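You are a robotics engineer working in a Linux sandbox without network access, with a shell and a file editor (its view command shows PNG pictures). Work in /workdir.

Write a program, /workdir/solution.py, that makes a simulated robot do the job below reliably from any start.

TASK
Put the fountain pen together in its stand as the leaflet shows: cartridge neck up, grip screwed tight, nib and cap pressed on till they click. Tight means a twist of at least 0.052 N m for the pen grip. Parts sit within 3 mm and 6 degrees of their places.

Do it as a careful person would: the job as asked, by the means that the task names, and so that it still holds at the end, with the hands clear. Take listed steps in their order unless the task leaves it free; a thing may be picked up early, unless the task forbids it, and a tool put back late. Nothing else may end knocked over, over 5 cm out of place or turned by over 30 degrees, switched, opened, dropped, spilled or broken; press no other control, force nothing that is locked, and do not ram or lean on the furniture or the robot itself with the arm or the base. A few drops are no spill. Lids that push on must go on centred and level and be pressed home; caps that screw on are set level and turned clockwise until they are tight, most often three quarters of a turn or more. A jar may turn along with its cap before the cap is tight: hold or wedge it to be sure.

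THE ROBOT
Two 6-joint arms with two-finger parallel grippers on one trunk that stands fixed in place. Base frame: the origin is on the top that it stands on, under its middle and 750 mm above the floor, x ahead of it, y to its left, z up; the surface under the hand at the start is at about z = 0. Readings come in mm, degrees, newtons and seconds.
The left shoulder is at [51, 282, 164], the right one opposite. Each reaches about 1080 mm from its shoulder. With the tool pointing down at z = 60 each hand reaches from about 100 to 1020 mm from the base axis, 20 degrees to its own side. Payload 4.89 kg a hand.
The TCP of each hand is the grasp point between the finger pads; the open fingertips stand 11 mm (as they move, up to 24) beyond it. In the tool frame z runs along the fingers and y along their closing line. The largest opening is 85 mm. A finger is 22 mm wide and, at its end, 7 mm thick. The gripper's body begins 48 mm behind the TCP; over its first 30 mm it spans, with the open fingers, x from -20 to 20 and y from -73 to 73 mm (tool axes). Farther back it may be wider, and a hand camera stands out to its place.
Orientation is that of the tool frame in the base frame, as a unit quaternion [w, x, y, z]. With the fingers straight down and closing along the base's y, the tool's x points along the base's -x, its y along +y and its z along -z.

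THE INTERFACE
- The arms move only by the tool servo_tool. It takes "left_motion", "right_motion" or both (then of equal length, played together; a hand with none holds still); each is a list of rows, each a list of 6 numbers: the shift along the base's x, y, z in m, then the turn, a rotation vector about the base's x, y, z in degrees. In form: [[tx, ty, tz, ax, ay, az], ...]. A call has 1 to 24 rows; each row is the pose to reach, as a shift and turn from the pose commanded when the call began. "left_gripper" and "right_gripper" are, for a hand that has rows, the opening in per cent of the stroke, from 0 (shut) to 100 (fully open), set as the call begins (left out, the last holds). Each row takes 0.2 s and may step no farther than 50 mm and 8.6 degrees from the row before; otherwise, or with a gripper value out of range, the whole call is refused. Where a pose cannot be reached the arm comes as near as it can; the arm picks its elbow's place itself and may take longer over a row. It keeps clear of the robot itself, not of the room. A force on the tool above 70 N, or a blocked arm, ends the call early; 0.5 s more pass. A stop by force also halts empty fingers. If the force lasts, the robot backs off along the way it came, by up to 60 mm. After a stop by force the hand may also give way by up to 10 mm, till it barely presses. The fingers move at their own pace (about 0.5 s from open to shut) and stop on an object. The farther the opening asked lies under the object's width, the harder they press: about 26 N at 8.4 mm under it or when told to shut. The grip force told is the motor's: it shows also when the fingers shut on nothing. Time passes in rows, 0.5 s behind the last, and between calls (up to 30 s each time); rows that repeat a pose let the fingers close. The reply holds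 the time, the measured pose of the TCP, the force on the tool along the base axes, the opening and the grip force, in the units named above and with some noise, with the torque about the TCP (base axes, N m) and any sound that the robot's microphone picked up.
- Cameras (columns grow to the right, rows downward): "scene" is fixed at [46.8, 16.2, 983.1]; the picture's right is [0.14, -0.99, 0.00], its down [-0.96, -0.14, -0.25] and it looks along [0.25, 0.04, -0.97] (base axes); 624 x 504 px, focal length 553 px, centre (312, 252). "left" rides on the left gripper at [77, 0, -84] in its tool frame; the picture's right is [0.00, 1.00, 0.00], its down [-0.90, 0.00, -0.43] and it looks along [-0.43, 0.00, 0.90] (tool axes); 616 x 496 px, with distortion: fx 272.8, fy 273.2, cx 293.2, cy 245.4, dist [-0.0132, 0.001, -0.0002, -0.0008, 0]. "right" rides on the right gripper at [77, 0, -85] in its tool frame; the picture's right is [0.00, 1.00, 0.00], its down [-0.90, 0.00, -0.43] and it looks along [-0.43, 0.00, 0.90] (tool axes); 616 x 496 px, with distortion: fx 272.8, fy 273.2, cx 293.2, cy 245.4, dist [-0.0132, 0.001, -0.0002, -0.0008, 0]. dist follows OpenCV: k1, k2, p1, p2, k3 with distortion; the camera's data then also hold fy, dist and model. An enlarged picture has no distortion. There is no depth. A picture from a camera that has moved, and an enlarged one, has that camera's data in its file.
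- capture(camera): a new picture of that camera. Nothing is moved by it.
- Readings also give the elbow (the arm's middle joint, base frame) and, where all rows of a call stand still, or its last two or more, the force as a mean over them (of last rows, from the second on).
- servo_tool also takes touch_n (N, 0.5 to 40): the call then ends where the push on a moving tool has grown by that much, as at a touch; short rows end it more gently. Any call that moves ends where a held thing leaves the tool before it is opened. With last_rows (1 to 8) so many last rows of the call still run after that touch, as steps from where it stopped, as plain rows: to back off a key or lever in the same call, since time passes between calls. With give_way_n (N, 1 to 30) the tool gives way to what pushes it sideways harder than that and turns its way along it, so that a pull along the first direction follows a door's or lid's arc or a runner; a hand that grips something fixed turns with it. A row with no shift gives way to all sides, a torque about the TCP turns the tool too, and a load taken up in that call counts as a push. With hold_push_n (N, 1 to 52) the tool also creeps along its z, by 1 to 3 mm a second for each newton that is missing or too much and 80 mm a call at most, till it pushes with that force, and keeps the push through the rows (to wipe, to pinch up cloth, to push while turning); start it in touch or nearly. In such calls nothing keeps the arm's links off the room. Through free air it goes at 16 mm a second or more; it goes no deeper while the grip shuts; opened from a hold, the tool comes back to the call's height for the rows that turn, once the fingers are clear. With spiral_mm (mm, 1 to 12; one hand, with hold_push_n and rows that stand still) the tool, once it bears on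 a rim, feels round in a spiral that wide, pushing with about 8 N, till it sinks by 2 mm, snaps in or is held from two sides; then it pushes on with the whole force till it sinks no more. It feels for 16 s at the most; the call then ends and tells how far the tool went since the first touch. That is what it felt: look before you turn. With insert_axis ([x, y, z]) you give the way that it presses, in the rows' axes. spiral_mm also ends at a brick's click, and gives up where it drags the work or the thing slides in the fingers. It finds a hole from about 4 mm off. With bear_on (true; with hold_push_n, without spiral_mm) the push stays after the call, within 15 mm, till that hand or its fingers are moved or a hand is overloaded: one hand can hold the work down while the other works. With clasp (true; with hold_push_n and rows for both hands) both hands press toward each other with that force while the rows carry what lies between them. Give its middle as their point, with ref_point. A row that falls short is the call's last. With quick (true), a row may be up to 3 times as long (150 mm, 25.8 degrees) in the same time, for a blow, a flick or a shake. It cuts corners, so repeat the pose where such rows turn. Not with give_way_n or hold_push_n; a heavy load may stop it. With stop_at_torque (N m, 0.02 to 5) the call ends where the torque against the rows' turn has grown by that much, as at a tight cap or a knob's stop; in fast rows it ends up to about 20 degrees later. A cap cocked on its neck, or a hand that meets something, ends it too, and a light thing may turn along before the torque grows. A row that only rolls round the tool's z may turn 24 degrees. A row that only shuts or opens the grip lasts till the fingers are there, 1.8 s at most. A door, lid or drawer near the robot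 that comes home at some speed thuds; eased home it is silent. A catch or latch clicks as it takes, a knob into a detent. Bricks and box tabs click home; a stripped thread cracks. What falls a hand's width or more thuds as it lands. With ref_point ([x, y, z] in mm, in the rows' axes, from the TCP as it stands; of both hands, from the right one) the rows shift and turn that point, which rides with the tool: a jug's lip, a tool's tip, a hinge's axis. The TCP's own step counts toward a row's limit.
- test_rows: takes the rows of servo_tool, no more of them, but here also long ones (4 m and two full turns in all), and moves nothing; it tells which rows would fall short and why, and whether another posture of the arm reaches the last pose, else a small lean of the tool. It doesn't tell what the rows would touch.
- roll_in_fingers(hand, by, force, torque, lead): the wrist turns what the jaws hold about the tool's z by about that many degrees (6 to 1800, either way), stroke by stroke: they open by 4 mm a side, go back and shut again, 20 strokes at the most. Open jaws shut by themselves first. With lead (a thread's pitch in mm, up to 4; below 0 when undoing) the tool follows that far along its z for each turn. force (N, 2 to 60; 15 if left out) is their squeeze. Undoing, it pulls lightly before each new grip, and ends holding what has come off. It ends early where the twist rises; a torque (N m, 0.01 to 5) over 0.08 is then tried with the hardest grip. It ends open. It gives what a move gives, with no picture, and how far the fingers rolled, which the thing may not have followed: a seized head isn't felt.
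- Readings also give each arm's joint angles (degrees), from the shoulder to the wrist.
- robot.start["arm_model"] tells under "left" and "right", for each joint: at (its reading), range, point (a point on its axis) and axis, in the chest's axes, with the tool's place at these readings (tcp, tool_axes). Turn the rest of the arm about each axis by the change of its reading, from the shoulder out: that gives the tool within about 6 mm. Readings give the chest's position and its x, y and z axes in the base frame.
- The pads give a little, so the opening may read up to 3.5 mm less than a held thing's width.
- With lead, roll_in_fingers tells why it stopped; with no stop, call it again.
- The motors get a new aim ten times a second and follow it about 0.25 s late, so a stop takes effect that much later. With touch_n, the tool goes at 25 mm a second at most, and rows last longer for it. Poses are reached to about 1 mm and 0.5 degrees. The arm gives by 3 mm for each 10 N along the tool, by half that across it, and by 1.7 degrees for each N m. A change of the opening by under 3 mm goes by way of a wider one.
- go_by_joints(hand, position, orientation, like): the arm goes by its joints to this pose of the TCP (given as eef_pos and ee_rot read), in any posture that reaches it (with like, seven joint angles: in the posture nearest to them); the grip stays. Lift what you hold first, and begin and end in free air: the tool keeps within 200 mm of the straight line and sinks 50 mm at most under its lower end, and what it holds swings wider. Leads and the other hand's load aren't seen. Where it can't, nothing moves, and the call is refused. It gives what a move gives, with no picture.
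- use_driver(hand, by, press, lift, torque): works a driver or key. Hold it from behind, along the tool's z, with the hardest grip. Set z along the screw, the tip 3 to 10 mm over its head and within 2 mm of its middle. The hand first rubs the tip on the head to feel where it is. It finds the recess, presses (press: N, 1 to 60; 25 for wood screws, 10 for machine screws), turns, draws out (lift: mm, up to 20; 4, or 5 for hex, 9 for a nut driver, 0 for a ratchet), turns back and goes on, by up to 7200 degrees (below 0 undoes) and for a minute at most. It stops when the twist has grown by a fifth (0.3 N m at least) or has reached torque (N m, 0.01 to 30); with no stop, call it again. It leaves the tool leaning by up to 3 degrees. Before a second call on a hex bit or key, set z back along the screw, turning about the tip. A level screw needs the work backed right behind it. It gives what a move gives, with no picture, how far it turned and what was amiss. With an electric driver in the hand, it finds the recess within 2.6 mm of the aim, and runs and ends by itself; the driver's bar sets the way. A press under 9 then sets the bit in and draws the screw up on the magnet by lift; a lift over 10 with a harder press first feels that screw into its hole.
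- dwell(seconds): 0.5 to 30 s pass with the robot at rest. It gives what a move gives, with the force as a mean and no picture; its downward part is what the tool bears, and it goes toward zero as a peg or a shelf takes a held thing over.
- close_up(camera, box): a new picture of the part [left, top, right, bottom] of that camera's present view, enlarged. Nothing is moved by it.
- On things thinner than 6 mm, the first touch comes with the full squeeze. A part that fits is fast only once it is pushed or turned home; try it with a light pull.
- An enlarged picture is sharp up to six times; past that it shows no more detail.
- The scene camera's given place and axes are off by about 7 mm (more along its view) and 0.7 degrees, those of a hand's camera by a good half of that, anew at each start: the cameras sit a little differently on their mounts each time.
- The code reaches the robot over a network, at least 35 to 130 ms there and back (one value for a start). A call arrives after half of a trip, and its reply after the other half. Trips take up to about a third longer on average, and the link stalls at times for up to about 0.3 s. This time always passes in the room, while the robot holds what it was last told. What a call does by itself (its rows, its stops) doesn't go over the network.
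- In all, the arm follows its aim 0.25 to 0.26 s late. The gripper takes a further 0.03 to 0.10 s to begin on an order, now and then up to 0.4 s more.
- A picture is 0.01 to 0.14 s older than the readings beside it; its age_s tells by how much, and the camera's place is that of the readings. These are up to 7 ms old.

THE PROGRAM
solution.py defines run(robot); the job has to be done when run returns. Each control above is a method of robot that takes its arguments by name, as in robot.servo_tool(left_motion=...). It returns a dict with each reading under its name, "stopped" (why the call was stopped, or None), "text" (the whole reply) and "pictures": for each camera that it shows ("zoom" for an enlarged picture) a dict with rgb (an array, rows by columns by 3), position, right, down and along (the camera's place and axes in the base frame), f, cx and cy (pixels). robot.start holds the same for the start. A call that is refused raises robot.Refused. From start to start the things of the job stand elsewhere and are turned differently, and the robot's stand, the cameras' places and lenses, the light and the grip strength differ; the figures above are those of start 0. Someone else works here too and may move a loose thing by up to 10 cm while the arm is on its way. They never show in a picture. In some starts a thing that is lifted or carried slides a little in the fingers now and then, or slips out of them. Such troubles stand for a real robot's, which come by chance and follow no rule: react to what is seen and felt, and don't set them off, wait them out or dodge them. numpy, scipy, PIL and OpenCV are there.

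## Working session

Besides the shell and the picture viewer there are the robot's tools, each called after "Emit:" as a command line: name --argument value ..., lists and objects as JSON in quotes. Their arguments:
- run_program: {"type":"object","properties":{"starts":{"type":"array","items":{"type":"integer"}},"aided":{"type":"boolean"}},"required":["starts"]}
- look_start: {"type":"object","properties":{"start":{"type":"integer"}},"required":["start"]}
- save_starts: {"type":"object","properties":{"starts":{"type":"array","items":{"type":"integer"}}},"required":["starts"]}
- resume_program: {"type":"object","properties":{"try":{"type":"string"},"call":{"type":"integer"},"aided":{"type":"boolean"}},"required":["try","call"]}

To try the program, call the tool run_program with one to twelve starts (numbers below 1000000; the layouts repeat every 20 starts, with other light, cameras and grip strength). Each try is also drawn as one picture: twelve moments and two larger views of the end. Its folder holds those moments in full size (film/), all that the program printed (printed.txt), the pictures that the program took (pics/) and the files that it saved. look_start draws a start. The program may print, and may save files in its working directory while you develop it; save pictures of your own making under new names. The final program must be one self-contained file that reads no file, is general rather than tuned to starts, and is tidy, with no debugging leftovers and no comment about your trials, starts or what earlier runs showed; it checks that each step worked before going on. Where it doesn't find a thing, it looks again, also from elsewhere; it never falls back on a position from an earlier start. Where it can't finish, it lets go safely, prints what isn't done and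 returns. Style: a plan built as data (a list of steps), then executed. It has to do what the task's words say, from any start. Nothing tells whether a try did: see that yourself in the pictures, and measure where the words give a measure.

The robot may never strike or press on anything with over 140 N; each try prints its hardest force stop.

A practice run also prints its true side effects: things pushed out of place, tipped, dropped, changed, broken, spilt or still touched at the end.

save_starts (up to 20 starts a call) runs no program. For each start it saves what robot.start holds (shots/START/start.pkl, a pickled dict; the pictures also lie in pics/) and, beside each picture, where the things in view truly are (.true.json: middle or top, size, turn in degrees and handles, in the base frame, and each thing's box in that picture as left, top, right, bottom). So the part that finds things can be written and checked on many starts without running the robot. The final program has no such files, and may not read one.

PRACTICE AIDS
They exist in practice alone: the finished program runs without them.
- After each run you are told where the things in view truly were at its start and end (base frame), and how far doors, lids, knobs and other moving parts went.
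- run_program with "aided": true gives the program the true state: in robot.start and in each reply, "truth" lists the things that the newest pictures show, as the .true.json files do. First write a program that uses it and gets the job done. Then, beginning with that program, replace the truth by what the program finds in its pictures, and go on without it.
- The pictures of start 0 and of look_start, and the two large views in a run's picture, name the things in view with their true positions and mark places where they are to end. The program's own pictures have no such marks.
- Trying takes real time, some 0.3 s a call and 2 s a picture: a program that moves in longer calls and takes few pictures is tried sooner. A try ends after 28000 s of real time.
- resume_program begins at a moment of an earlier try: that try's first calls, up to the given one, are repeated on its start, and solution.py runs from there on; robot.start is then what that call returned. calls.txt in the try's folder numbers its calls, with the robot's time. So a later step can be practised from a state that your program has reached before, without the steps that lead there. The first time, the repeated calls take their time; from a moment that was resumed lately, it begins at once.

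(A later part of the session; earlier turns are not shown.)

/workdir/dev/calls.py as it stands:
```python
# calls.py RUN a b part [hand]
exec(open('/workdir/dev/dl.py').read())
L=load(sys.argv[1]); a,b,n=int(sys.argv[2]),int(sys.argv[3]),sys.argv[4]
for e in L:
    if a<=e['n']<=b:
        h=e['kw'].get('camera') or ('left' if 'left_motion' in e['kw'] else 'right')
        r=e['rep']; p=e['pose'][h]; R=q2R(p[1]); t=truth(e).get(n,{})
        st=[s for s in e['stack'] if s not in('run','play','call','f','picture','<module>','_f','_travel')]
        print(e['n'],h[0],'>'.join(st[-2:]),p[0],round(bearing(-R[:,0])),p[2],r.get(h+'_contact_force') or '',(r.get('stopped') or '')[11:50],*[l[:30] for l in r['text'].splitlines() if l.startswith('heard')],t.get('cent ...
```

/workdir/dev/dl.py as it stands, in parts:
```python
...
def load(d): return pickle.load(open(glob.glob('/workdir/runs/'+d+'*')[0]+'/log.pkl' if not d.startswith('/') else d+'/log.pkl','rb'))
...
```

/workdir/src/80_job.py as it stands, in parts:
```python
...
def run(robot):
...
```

Emit:
run_program --starts '[12,9,2,34,13,18,8,7,6,19,5,1]' --aided true

```text
start 12: the program ran to its end; ended at 540 s after 329 calls; force stops 0; side effects: none; picture: runs/028_start12/film.png
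truly, at the start (base frame, mm): pen stand middle [172.0, 223.0, 15.0], turned 154.0 degrees; pen barrel middle [204.0, -37.0, 38.0], turned -96.0 degrees; pen grip middle [111.0, -229.0, 19.0], turned 43.0 degrees; pen cap middle [193.0, -126.0, 51.0], turned -96.0 degrees; fountain pen leaflet middle [405.0, 164.0, 133.0], turned -90.0 degrees; pen parts rack middle [194.0, -126.0, 17.0], turned -96.0 degrees
truly, at the end (base frame, mm): pen stand middle [172.0, 223.0, 15.0], turned 153.0 degrees; pen barrel middle [172.0, 223.0, 38.0], turned -87.0 degrees; pen grip middle [172.0, 223.0, 83.0], turned 130.0 degrees; pen cap middle [171.0, 223.0, 106.0], turned -86.0 degrees; fountain pen leaflet middle [405.0, 164.0, 133.0], turned -90.0 degrees
The pen is put together.

start 9: the program ran to its end; ended at 338 s after 170 calls; force stops 0; side effects: none; picture: runs/028_start9/film.png
truly, at the start (base frame, mm): pen stand middle [49.0, 192.0, 15.0], turned 87.0 degrees; pen barrel middle [191.0, -1.0, 38.0], turned -99.0 degrees; pen grip middle [255.0, -151.0, 19.0], turned -27.0 degrees; pen cap middle [175.0, -90.0, 51.0], turned -99.0 degrees; fountain pen leaflet middle [397.0, 263.0, 133.0], turned -88.0 degrees; pen parts rack middle [176.0, -90.0, 17.0], turned -99.0 degrees
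truly, at the end (base frame, mm): pen stand middle [49.0, 192.0, 15.0], turned 87.0 degrees; pen barrel middle [49.0, 192.0, 38.0], turned -95.0 degrees; ink cartridge middle [49.0, 193.0, 45.0], turned -79.0 degrees; pen grip middle [82.0, 151.0, 7.0], turned 135.0 degrees; pen nib middle [160.0, -178.0, 28.0], turned -100.0 degrees; pen cap middle [174.0, -90.0, 51.0], turned -100.0 degrees
Trying to set the grip on the barrel: the grip has slipped out of the fingers.
Trying to set the grip on the barrel: there is no room to take hold of the grip.
Trying to set the grip on the barrel: there is no room to take hold of the grip.
Trying to set the grip on the barrel: there is no room to take hold of the grip.
Trying to set the grip on the barrel: there is no room to take hold of the grip.
Trying to set the grip on the barrel: there is no room to take hold of the grip.
Trying to set the grip on the barrel: there is no room to take hold of the grip.
Not done: set the grip on the barrel; screw the grip tight; let go of the grip and check it; set the nib into the grip; press the nib on till it clicks; let go of the nib and check it; set the cap over the nib; press the cap on till it clicks; let go of the cap and check it.

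start 2: the program ran to its end; ended at 475 s after 316 calls; force stops 0; side effects: none; picture: runs/028_start2/film.png
truly, at the start (base frame, mm): pen stand middle [125.0, 234.0, 15.0], turned 98.0 degrees; pen barrel middle [125.0, 110.0, 38.0], turned -90.0 degrees; ink cartridge middle [125.0, -25.0, 41.0], turned -90.0 degrees; pen grip middle [176.0, 86.0, 19.0], turned 36.0 degrees; pen nib middle [125.0, -70.0, 28.0], turned -90.0 degrees; pen cap middle [124.0, 20.0, 51.0], turned -90.0 degrees; fountain pen leaflet middle [382.0, 314.0, 133.0], turned -82.0 degrees; pen parts rack middle [125.0, 20.0, 17.0], turned -90.0 degrees
truly, at the end (base frame, mm): pen stand middle [126.0, 235.0, 15.0], turned 98.0 degrees; pen barrel middle [126.0, 235.0, 38.0], turned -82.0 degrees; pen grip middle [126.0, 235.0, 83.0], turned 106.0 degrees; pen cap middle [125.0, 234.0, 106.0], turned -22.0 degrees
Trying to set the cap over the nib: the cap has slipped out of the fingers.
The pen is put together.

start 34: the program ran to its end; ended at 439 s after 282 calls; force stops 0; side effects: none; picture: runs/028_start34/film.png
truly, at the start (base frame, mm): pen stand middle [147.0, 272.0, 15.0], turned 170.0 degrees; pen barrel middle [171.0, 53.0, 38.0], turned -86.0 degrees; ink cartridge middle [181.0, -82.0, 41.0], turned -86.0 degrees; pen grip middle [171.0, 131.0, 19.0], turned 17.0 degrees; pen nib middle [185.0, -127.0, 28.0], turned -86.0 degrees; pen cap middle [177.0, -37.0, 51.0], turned -86.0 degrees; fountain pen leaflet middle [416.0, 280.0, 133.0], turned -90.0 degrees; pen parts rack middle [178.0, -37.0, 17.0], turned -86.0 degrees
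truly, at the end (base frame, mm): pen stand middle [147.0, 272.0, 15.0], turned 169.0 degrees; pen barrel middle [147.0, 272.0, 38.0], turned -71.0 degrees; pen grip middle [147.0, 272.0, 83.0], turned 45.0 degrees; pen cap middle [147.0, 271.0, 106.0], turned -11.0 degrees
The pen is put together.

start 13: the program ran to its end; ended at 503 s after 320 calls; force stops 0; side effects: none; picture: runs/028_start13/film.png
truly, at the start (base frame, mm): pen stand middle [107.0, 207.0, 15.0], turned -163.0 degrees; pen barrel middle [183.0, 7.0, 38.0], turned -89.0 degrees; ink cartridge middle [186.0, -128.0, 41.0], turned -89.0 degrees; pen cap middle [184.0, -83.0, 51.0], turned -89.0 degrees; fountain pen leaflet middle [426.0, 265.0, 133.0], turned -97.0 degrees; pen parts rack middle [185.0, -83.0, 17.0], turned -89.0 degrees
truly, at the end (base frame, mm): pen stand middle [107.0, 208.0, 15.0], turned -164.0 degrees; pen barrel middle [107.0, 208.0, 38.0], turned -104.0 degrees; pen grip middle [107.0, 208.0, 83.0], turned -36.0 degrees; pen cap middle [108.0, 207.0, 106.0], turned 17.0 degrees
The pen is put together.

start 18: the program ran to its end; ended at 433 s after 262 calls; force stops 0; side effects: none; picture: runs/028_start18/film.png
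truly, at the start (base frame, mm): pen stand middle [131.0, 249.0, 15.0], turned 10.0 degrees; pen barrel middle [176.0, 63.0, 38.0], turned -90.0 degrees; pen grip middle [236.0, -31.0, 19.0], turned -15.0 degrees; pen cap middle [175.0, -27.0, 51.0], turned -90.0 degrees; fountain pen leaflet middle [421.0, 267.0, 133.0], turned -79.0 degrees; pen parts rack middle [176.0, -27.0, 17.0], turned -90.0 degrees
truly, at the end (base frame, mm): pen stand middle [131.0, 250.0, 15.0], turned 9.0 degrees; pen barrel middle [131.0, 250.0, 38.0], turned -51.0 degrees; pen grip middle [131.0, 250.0, 83.0], turned 56.0 degrees; pen cap middle [131.0, 249.0, 106.0], turned 9.0 degrees
The pen is put together.

start 8: the program ran to its end; ended at 459 s after 299 calls; force stops 0; side effects: none; picture: runs/028_start8/film.png
truly, at the start (base frame, mm): pen stand middle [76.0, 219.0, 15.0], turned -81.0 degrees; pen barrel middle [131.0, 114.0, 38.0], turned -90.0 degrees; ink cartridge middle [131.0, -21.0, 41.0], turned -90.0 degrees; pen nib middle [130.0, -66.0, 28.0], turned -90.0 degrees; pen cap middle [130.0, 24.0, 51.0], turned -90.0 degrees; fountain pen leaflet middle [377.0, 320.0, 133.0], turned -96.0 degrees
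truly, at the end (base frame, mm): pen stand middle [77.0, 219.0, 15.0], turned -82.0 degrees; pen barrel middle [77.0, 219.0, 38.0], turned -83.0 degrees; pen grip middle [77.0, 219.0, 83.0], turned 129.0 degrees; pen cap middle [77.0, 218.0, 106.0], turned -22.0 degrees
The pen is put together.

start 7: the program ran to its end; ended at 468 s after 283 calls; force stops 0; side effects: none; picture: runs/028_start7/film.png
truly, at the start (base frame, mm): pen stand middle [163.0, 172.0, 15.0], turned -6.0 degrees; pen barrel middle [183.0, 13.0, 38.0], turned -94.0 degrees; ink cartridge middle [173.0, -121.0, 41.0], turned -94.0 degrees; pen grip middle [231.0, -246.0, 19.0], turned -58.0 degrees; pen nib middle [169.0, -166.0, 28.0], turned -94.0 degrees; pen cap middle [176.0, -76.0, 51.0], turned -94.0 degrees; fountain pen leaflet middle [422.0, 247.0, 133.0], turned -99.0 degrees
truly, at the end (base frame, mm): pen stand middle [163.0, 172.0, 15.0], turned -7.0 degrees; pen barrel middle [163.0, 172.0, 38.0], turned -67.0 degrees; pen grip middle [163.0, 172.0, 83.0], turned -8.0 degrees; pen cap middle [162.0, 173.0, 106.0], turned -128.0 degrees; fountain pen leaflet middle [422.0, 247.0, 133.0], turned -99.0 degrees
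The pen is put together.

start 6: the program ran to its end; ended at 797 s after 391 calls; force stops 0; side effects: none; picture: runs/028_start6/film.png
truly, at the start (base frame, mm): pen stand middle [89.0, 203.0, 15.0], turned 26.0 degrees; pen barrel middle [131.0, 10.0, 38.0], turned -86.0 degrees; ink cartridge middle [140.0, -125.0, 41.0], turned -86.0 degrees; pen grip middle [214.0, -69.0, 19.0], turned 67.0 degrees; pen cap middle [136.0, -80.0, 51.0], turned -86.0 degrees; fountain pen leaflet middle [366.0, 268.0, 133.0], turned -91.0 degrees; pen parts rack middle [137.0, -80.0, 17.0], turned -86.0 degrees
truly, at the end (base frame, mm): pen stand middle [89.0, 203.0, 15.0], turned 25.0 degrees; pen barrel middle [90.0, 203.0, 38.0], turned 145.0 degrees; pen grip middle [90.0, 203.0, 83.0], turned 87.0 degrees; pen cap middle [89.0, 203.0, 106.0], turned -34.0 degrees
Trying to set the cap over the nib: the cap has slipped out of the fingers.
Trying to set the cap over the nib: the cap has slipped out of the fingers.
The pen is put together.

start 19: the program ran to its end; ended at 484 s after 301 calls; force stops 0; side effects: none; picture: runs/028_start19/film.png
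truly, at the start (base frame, mm): pen stand middle [143.0, 46.0, 15.0], turned 13.0 degrees; pen barrel middle [137.0, -98.0, 38.0], turned -87.0 degrees; ink cartridge middle [144.0, -232.0, 41.0], turned -87.0 degrees; pen grip middle [135.0, -42.0, 19.0], turned -76.0 degrees; pen nib middle [146.0, -277.0, 28.0], turned -87.0 degrees; pen cap middle [141.0, -188.0, 51.0], turned -87.0 degrees; fountain pen leaflet middle [376.0, 149.0, 133.0], turned -100.0 degrees; pen parts rack middle [142.0, -188.0, 17.0], turned -87.0 degrees
truly, at the end (base frame, mm): pen stand middle [143.0, 46.0, 15.0], turned 12.0 degrees; pen barrel middle [143.0, 46.0, 38.0], turned -108.0 degrees; pen grip middle [143.0, 46.0, 83.0], turned -120.0 degrees; pen cap middle [143.0, 47.0, 106.0], turned -168.0 degrees; fountain pen leaflet middle [376.0, 149.0, 133.0], turned -100.0 degrees
Trying to set the cap over the nib: the cap has slipped out of the fingers.
The pen is put together.

start 5: the program ran to its end; ended at 551 s after 351 calls; force stops 0; side effects: none; picture: runs/028_start5/film.png
truly, at the start (base frame, mm): pen stand middle [197.0, 262.0, 15.0], turned 165.0 degrees; pen barrel middle [241.0, -6.0, 38.0], turned -116.0 degrees; pen cap middle [201.0, -86.0, 51.0], turned -116.0 degrees; fountain pen leaflet middle [441.0, 223.0, 133.0], turned -96.0 degrees; pen parts rack middle [202.0, -86.0, 17.0], turned -116.0 degrees
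truly, at the end (base frame, mm): pen stand middle [198.0, 262.0, 15.0], turned 164.0 degrees; pen barrel middle [198.0, 261.0, 38.0], turned -76.0 degrees; pen grip middle [198.0, 261.0, 83.0], turned 77.0 degrees; pen cap middle [198.0, 260.0, 106.0], turned -16.0 degrees
Trying to set the nib into the grip: the fingers met something on their way down.
The pen is put together.

start 1: the program ran to its end; ended at 398 s after 255 calls; force stops 0; side effects: none; picture: runs/028_start1/film.png
truly, at the start (base frame, mm): pen stand middle [126.0, 138.0, 15.0], turned 87.0 degrees; pen barrel middle [123.0, 8.0, 38.0], turned -88.0 degrees; ink cartridge middle [128.0, -127.0, 41.0], turned -88.0 degrees; pen grip middle [223.0, 24.0, 19.0], turned -51.0 degrees; pen nib middle [130.0, -172.0, 28.0], turned -88.0 degrees; pen cap middle [126.0, -82.0, 51.0], turned -88.0 degrees; fountain pen leaflet middle [387.0, 226.0, 133.0], turned -99.0 degrees; pen parts rack middle [127.0, -82.0, 17.0], turned -88.0 degrees
truly, at the end (base frame, mm): pen stand middle [126.0, 137.0, 15.0], turned 86.0 degrees; pen barrel middle [126.0, 138.0, 38.0], turned 147.0 degrees; pen grip middle [126.0, 138.0, 83.0], turned 1.0 degrees; pen cap middle [125.0, 137.0, 106.0], turned -33.0 degrees
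The pen is put together.
```

```bash
cd /workdir && python3 dev/slides.py 028; for s in 2 6 19 9 5; do grep -h TROUBLE runs/028_start$s/dbg.txt | head -2 | sed "s/^/$s /"; done; python3 - <<'E'
import sys,subprocess,re
for s,p in ((2,'cap'),(6,'cap'),(19,'cap'),(9,'grip'),(5,'nib')):
    for l in [l for l in open(f'/workdir/runs/028_start{s}/dbg.txt') if 'TROUBLE' in l and 'no room' not in l]:
        n=int(l.split()[0][1:]); print(s); sys.stdout.flush(); subprocess.run(f'python3 dev/calls.py 028_start{s} {n-3} {n} {p} | cut -c1-170',shell=True)
E
```

```text
028_start1 barr#44 z-3 x1 t1 y-0
028_start12 nib#265 z1 x-0 t-1 y43; nib#269 z0 x-1 t2 y1; cap#299 z-1 x0 t0 y17
028_start19 cap#251 OUT
028_start2 cap#267 OUT
028_start34 cart#68 z-2 x-0 t1 y-1
028_start6 barr#46 z-2 x-0 t0 y-1; cap#249 OUT; cap#355 z1 x0 t0 y-45; cap#359 z-4 x-1 t0 y-2
028_start7 grip#112 z1 x1 t0 y25; nib#221 z1 x1 t-1 y9
028_start9 grip#94 OUT
{'barrel': 12, 'cartridge': 12, 'grip': 12, 'nib': 11, 'cap': 14}
2 #267 t398 TROUBLE the cap has slipped out of the fingers
6 #249 t404 TROUBLE the cap has slipped out of the fingers
6 #295 t542 TROUBLE the cap has slipped out of the fingers
19 #251 t407 TROUBLE the cap has slipped out of the fingers
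9 #94 t166 TROUBLE the grip has slipped out of the fingers
9 #128 t256 TROUBLE there is no room to take hold of the grip
5 #259 t414 TROUBLE the fingers met something on their way down
2
264 r take>close_on [125.0, 20.1, 79.7] 0 17.3 [-0.4, -0.1, 0.1]  [124.0, 20.0, 51.0] 0 -90.0
265 r see_hold>look [125.0, 20.1, 79.7] 0 17.3   [124.0, 20.0, 51.0] 0 -90.0
266 r rise>follow [125.1, 20.4, 110.0] 0 17.3 [0.3, -0.4, 0.3]  [124.0, 20.0, 81.0] 0 -90.0
267 r rise>follow [125.0, 20.1, 203.5] 0 1.9 [-0.1, 0.8, 0.0]  heard: thud [125.0, 20.0, 51.0] 0 -79.0
6
246 r see_hold>look [136.2, -80.8, 80.6] 4 17.2   [135.0, -81.0, 51.0] 1 -86.0
247 r rise>follow [135.2, -80.6, 110.8] 4 17.2 [-0.4, 0.2, -1.0]  [135.0, -81.0, 81.0] 1 -86.0
248 r rise>follow [135.7, -80.4, 203.9] 4 17.2 [0.5, 0.0, -0.6]  [135.0, -81.0, 174.0] 1 -86.0
249 r travel>follow [92.9, 197.7, 223.4] 54 0.0 [0.2, 0.4, 0.2] row 13 (right hand): the held thing lef heard: thud [110.0, 76.0, 8.0] 90 8.0
6
292 r take_aslant>close_on [107.8, 97.3, 24.7] 97 16.9 [0.2, -0.1, 0.8]  [110.0, 76.0, 8.0] 90 8.0
293 r rise>follow [107.7, 96.6, 53.6] 97 16.9 [-0.2, 0.2, -0.3]  [110.0, 75.0, 37.0] 90 8.0
294 r rise>follow [107.2, 97.7, 172.6] 97 16.9 [-0.4, 0.2, 0.0]  [109.0, 76.0, 153.0] 96 13.0
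295 r travel>follow [254.2, -26.2, 170.8] 80 0.1 [0.5, 0.4, -0.4]  heard: thud [210.0, -189.0, 8.0] 90 -176.0
19
248 l take>close_on [141.1, -188.0, 80.2] 3 17.0 [-0.1, 0.5, 1.0]  [141.0, -188.0, 51.0] 1 -87.0
249 l see_hold>look [141.1, -188.0, 80.2] 3 17.0   [141.0, -188.0, 51.0] 1 -87.0
250 l rise>follow [141.2, -187.8, 110.0] 3 17.0 [0.3, -0.4, -0.9]  [141.0, -188.0, 81.0] 1 -87.0
251 l rise>follow [140.0, -188.9, 204.5] 3 0.0 [-0.8, -0.1, 0.9]  [139.0, -188.0, 51.0] 0 -68.0
9
91 r see_hold>look [255.4, -150.7, 41.5] 32 12.0   [255.0, -151.0, 19.0] 0 -27.0
92 r rise>follow [255.1, -150.0, 72.0] 32 12.0 [-0.2, -0.3, 0.3]  [255.0, -150.0, 49.0] 0 -27.0
93 r rise>follow [255.0, -151.0, 137.9] 32 12.0 [0.0, 0.4, -0.1]  [254.0, -151.0, 115.0] 0 -27.0
94 r travel>follow [62.0, 173.1, 154.5] 71 0.0 [-0.1, 0.7, -0.9] row 18 (right hand): the held thing lef heard: thud [82.0, 150.0, 7.0] 93 127.0
5
256 r see>look [165.1, -167.3, 142.3] -26 24.9   [162.0, -167.0, 28.0] 0 -116.0
257 r travel>follow [161.4, -167.0, 141.4] -26 24.9 [0.4, -0.1, 0.9]  [162.0, -167.0, 28.0] 0 -116.0
258 r take>follow [161.3, -167.9, 77.5] -26 24.9 [-0.2, 0.0, -0.9]  [162.0, -167.0, 28.0] 0 -116.0
259 r take>shift [161.5, -167.3, 43.9] -26 24.9 [-0.2, 0.7, -0.7] row 7 (right hand): the force on the to [162.0, -167.0, 28.0] 0 -116.0
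```

```bash
cd /workdir && python3 - <<'E'
import sys
sys.argv=['x']
exec(open('/workdir/dev/dl.py').read())
L=load('028_start5')
for e in L:
    if e['n'] in (259,): print(e['kw'],e['rep']['stopped'],e['rep']['right_wrist_torque'])
E
grep -A8 "has slipped" runs/028_start9/dbg.txt | sed 's/np.float..//g' | tr -s ' ' | cut -c1-160; sed -n 8,175p src/80_job.py
```

```text
{'right_motion': [[0.0001233835913266148, 9.936391330750537e-05, -0.004571427277370993, 0.0, 0.0, 0.0], [0.0002467671826532296, 0.00019872782661501073, -0.009142854554741986, 0.0, 0.0, 0.0], [0.00037015077397984443, 0.0002980917399225161, -0.013714281832112978, 0.0, 0.0, 0.0], [0.0004935343653064592, 0.00039745565323002146, -0.01828570910948397, 0.0, 0.0, 0.0], [0.000616917956633074, 0.0004968195665375269, -0.02285713638685496, 0.0, 0.0, 0.0], [0.0007403015479596889, 0.0005961834798450322, -0.027428563664225955, 0.0, 0.0, 0.0], [0.0008636851392863036, 0.0006955473931525376, -0.03199999094159695, 0.0, 0.0, 0.0]], 'touch_n': 6} stopped in row 7 (right hand): the force on the tool changed by as much as was asked; the commanded pose now lies on the row's line, as far along as the tool got [-0.01, -0.04, 0.03]
#94 t166 TROUBLE the grip has slipped out of the fingers
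#104 t183 see grip [-5.5 1.4 0. 3.1 -0. -0. ] 0.12
#107 t185 height grip [-0. -0.1 -3.3 -0.1 -0. -0. ] 0.22
#114 t203 spot grip [ 48. 192.1 0. ]
#116 t209 standing [ 56. 202. 30.] 0.0
#116 t209 lying [0.61, 0.52, 0.25, 0.0]
#121 t230 ends 3 [((0.14), [76.0, 213.0, 7.0], [-0.83, -0.56, -0.02]), ((0.14), [46.0, 192.0, 18.0], [0.8, 0.48, -0.37]), ((0.18), [46.0, 184.0, 4.0], [0.48, 0.
#121 t230 bore [(-0.01), (-0.03)]
#121 t230 spot grip [ 72. 138. 0.]
class Job(Looker):
    def __init__(self, robot):
        super().__init__(robot)
        self.setbacks = Counter()   # how often an arm has failed to take a part

    # ---- taking a part and letting it go

    def grasps(self, part, origin, axes):
        """The ways to hold a standing part from above, with how much each is to be avoided."""
        if part.shape.hexagon:
            turns = np.arange(30, 390, 60)
        else:
            turns = np.add.outer([90, 270], around(0, 30, 15) if part is CAP else np.arange(-90, 90, 10)).ravel()
        for by, higher in itertools.product(turns, {BARREL: (0, 12), GRIP: (0, 5)}.get(part, (0,))):
            tcp = origin + (part.hold + higher) * axes[:, 2]
            hidden_front = abs(wrap(by - 90)) / 30 + abs(wrap(by - 90, 180)) / 15 if part.shape.lines else 0
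            yield Hold.of(part, (origin, axes), tcp, pointing_down(bearing(axes[:, 0]) + by)), higher / 2 + hidden_front

    def slanted_grasps(self, part, origin, axes):
        """The ways to hold a part that lies, or stands close by another, by the pads' corners.
        Held aslant it can be stood up; held straight across it can only be laid down elsewhere."""
        along = axes[:, 2]
        kinds = [(slant, part.hold - TIP + 5.5, abs(slant - 45) / 10) for slant in (30, 45, 60)]
        if is_upright(axes):
            sides = heading(bearing(axes[:, 0]) + np.arange(0, 360, 60))
        else:
            sides = [unit(np.cross(UP, along))]
            kinds += [(0, 11 + share * part.shape.length, 30) for share in (0.45, 0.15, 0.75)]
        for across, (slant, height, cost), way in itertools.product(sides, kinds, (1, -1)):
            over = np.cross(along, across)
            corner = origin + height * along - (part.width / 2 - 1.2) * over
            ahead, rear = turn(slant * across) @ -over, turn(slant * across) @ along
            tool = np.column_stack([np.cross(way * across, ahead), way * across, ahead])
            yield Hold.of(part, (origin, axes), corner - TIP * ahead - 11 * rear, tool), cost

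    def seats(self, hand, hold):
        """The tool's poses with the held part in its seat, turned each way that fits, and their clearance."""
        part = hold.part
        turns = np.arange(0, 360, 15.0 if part in (CARTRIDGE, GRIP) else 60.0)
        tcp, axes = hold.tool_for(*standing(self.goal(hold))(self.bench.stand + np.outer(turns, [0, 0, 1])))
        gaps = [self.room(hand, tcp + z * UP, axes, part.width + SPREAD, PARTS) for z in (-3, 50, 100)]
        return turns, tcp, axes, np.minimum.reduce(gaps)

    @staticmethod
    def goal(hold):
        """The height to which a part's foot is lowered; for the cartridge, the fingers stay over the barrel."""
        part = hold.part
        if part is not CARTRIDGE:
            return part.seat_z + SET_OVER[part]
        return max(part.seat_z, part.entry_z + 2.5 + TIP - np.linalg.norm(hold.foot))

    def may_handle(self, hand, part):
        """Whether an arm can swing in and out past the pen, with this part on it, without its shoulder brushing it."""
        return (part.seat_z + part.shape.length < SHOULDER_UNDERSIDE
                or level_distance(shoulder_of(hand), self.bench.stand) > SHOULDER_SWEEP)

    def choose_grasp(self, part, origin, axes, hands=HANDS, aslant=False):
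        """The arm and the hold that leave the most room, at the part and if possible where it goes."""
        holds, costs = zip(*(self.slanted_grasps if aslant else self.grasps)(part, origin, axes))
        tcp, tools = map(np.array, zip(*[hold.tool_for(origin, axes) for hold in holds]))
        without, options = PARTS if part in self.bench.in_pen else [part], []
        opening, least = (part.width + TIGHT_SPREAD, -1) if aslant else (part.width + SPREAD, ROOM)
        for hand in filter(lambda hand: self.may_handle(hand, part), hands):
            gaps = np.minimum.reduce([self.room(hand, tcp + z * UP, tools, opening, without) for z in (0, 20, 45, 90)])
            if aslant:
                after = np.array([self.free_places(hand, hold)[-1].max() if gap > least else 0
                                  for hold, gap in zip(holds, gaps)])
            else:
                after = self.seats(hand, holds[0])[-1].max()
            scores = (np.minimum(gaps, 12) + np.where(after > ROOM, np.minimum(after, 15), -40) - np.array(costs)
                      - abs(roll_of(hand, tcp, tools)) / 80 + 10 * (hand == self.arm.hand) - 8 * self.setbacks[hand, part])
            options += [(score, hand, hold) for score, gap, hold in zip(scores, gaps, holds) if gap > least]
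        if not options:
            raise Missed(f"there is no room to take hold of the {part.name}")
        return max(options, key=lambda option: option[0])[1:]

    def take(self, part):
        """Grips a standing part from above."""
        bench = self.bench
        hand, hold = self.choose_grasp(part, *bench.pose_of(part))
        self.setbacks[hand, part] += 1
        self.use(hand)
        arm = self.arm
        self.travel(self.over(*hold.tool_for(*bench.pose_of(part))), part.width + SPREAD)
        if part in bench.in_pen:
            self.height_in_pen(part)
        for _ in range(3):
            if (pose := self.see(part, 9)) is None:
                bench.forget(part)
                raise Missed(f"the {part.name} is not where it was")
            bench.note(part, pose)
            hold = self.choose_grasp(part, *pose, hands=[hand])[1]
            tcp, axes = hold.tool_for(*pose)
            turned = angle_between(axes[:, 0], arm.axes[:, 0])
            self.travel((np.r_[tcp[:2], arm.tcp[2]], axes))
            if turned < 35 or not part.shape.lines:
                break
        arm.follow([(tcp + (part.shape.length - part.hold + TIP + 6) * UP, axes)], step=20.0)
        if arm.shift(tcp - arm.tcp, step=5.0, touch_n=6):
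            raise Missed("the fingers met something on their way down")
        if (pose := self.see(part, 4)) is None:
            raise Missed(f"the {part.name} is not between the fingers")
        arm.settle(hold.tool_for(*pose)[0])
        self.close_on(part, pose)
        self.setbacks[hand, part] -= 1

    def close_on(self, part, pose):
        arm = self.arm
        arm.play([[0.0] * 6] * 5, opening=0)
        if not -2.8 < arm.opening - part.width < 3.6:
            raise Missed(f"the fingers shut to {arm.opening:.1f} mm, which is not the {part.name}'s width")
        arm.hold = Hold.of(part, pose, *arm.pose)

    def take_aslant(self, part):
        pose = self.bench.pose_of(part)
        hand, hold = self.choose_grasp(part, *pose, aslant=True)
        self.setbacks[hand, part] += 1
        self.use(hand)
        arm, (tcp, axes) = self.arm, hold.tool_for(*pose)
        _dbg("lying grasp", hand, np.round(tcp), np.round(axes[:, 2], 2), round(axes[2, 0], 2))
        self.travel(self.over(tcp, axes), part.width + TIGHT_SPREAD)
        self.bench.forget(part)
        arm.follow([(tcp + 25 * UP, axes)], step=20.0)
        if arm.shift(tcp + 2 * UP - arm.tcp, step=5.0, touch_n=6):
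            raise Missed("the fingers met something on their way down")
        arm.settle(tcp)
        self.close_on(part, pose)
        self.setbacks[hand, part] -= 1
        self.rise()

    def stands_free(self, part):
        origin, axes = self.bench.pose_of(part)
        with contextlib.suppress(Missed):
            return is_upright(axes) and bool(self.choose_grasp(part, origin, axes))
        return False

    def fetch(self, part):
        """Gets a part into the fingers, straight; one that lies or is hemmed in is first stood on a free place."""
        for _ in range(3):
            if part in self.bench.loose and not self.stands_free(part):
                self.take_aslant(part)
                self.set_down()
        self.take(part)
        self.see_hold(carried=False)
        self.bench.forget(part)
        self.rise()

    def let_go(self):
        arm = self.arm
        arm.hold = None
        arm.set_opening(min(arm.opening + SPREAD, 40))
        self.rise()

    def free_places(self, hand, hold):
        """The tool's poses with the held part on free places of the table, best first, and their clearance."""
        spots = grid(np.arange(130, 400, 25.0), np.arange(-250, 251, 25.0), [0.0])
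        free = np.minimum.reduce([obstacle(spots + 15 * UP) for obstacle in self.bench.obstacles()])
        spots = spots[np.argsort(np.linalg.norm(spots - [240, 0, 0], axis=1) / 10 - np.minimum(free, 60))[:20]]
        places = np.array([[x, y, yaw] for x, y, _ in spots for yaw in range(0, 360, 20)])
        opening = hold.part.width + SPREAD
        if abs(hold.axes[2, 2]) > 0.3:
            (tcp, axes), gaps = hold.tool_for(*standing(0)(places)), []
        else:   # it is laid down, so that there is room to take it aslant
            tcp, axes = standing(TIP + 1)(places)
            axes = axes @ turn([0, 180, 0])
            gaps = [self.room(hand, tcp + 5 * UP, axes @ turn(40 * np.cross(hold.axes[:, 2], UP)), opening) - 3]
        return tcp, axes, np.minimum.reduce(gaps + [self.room(hand, tcp + z * UP, axes, opening) for z in (0, 45, 110)])
```

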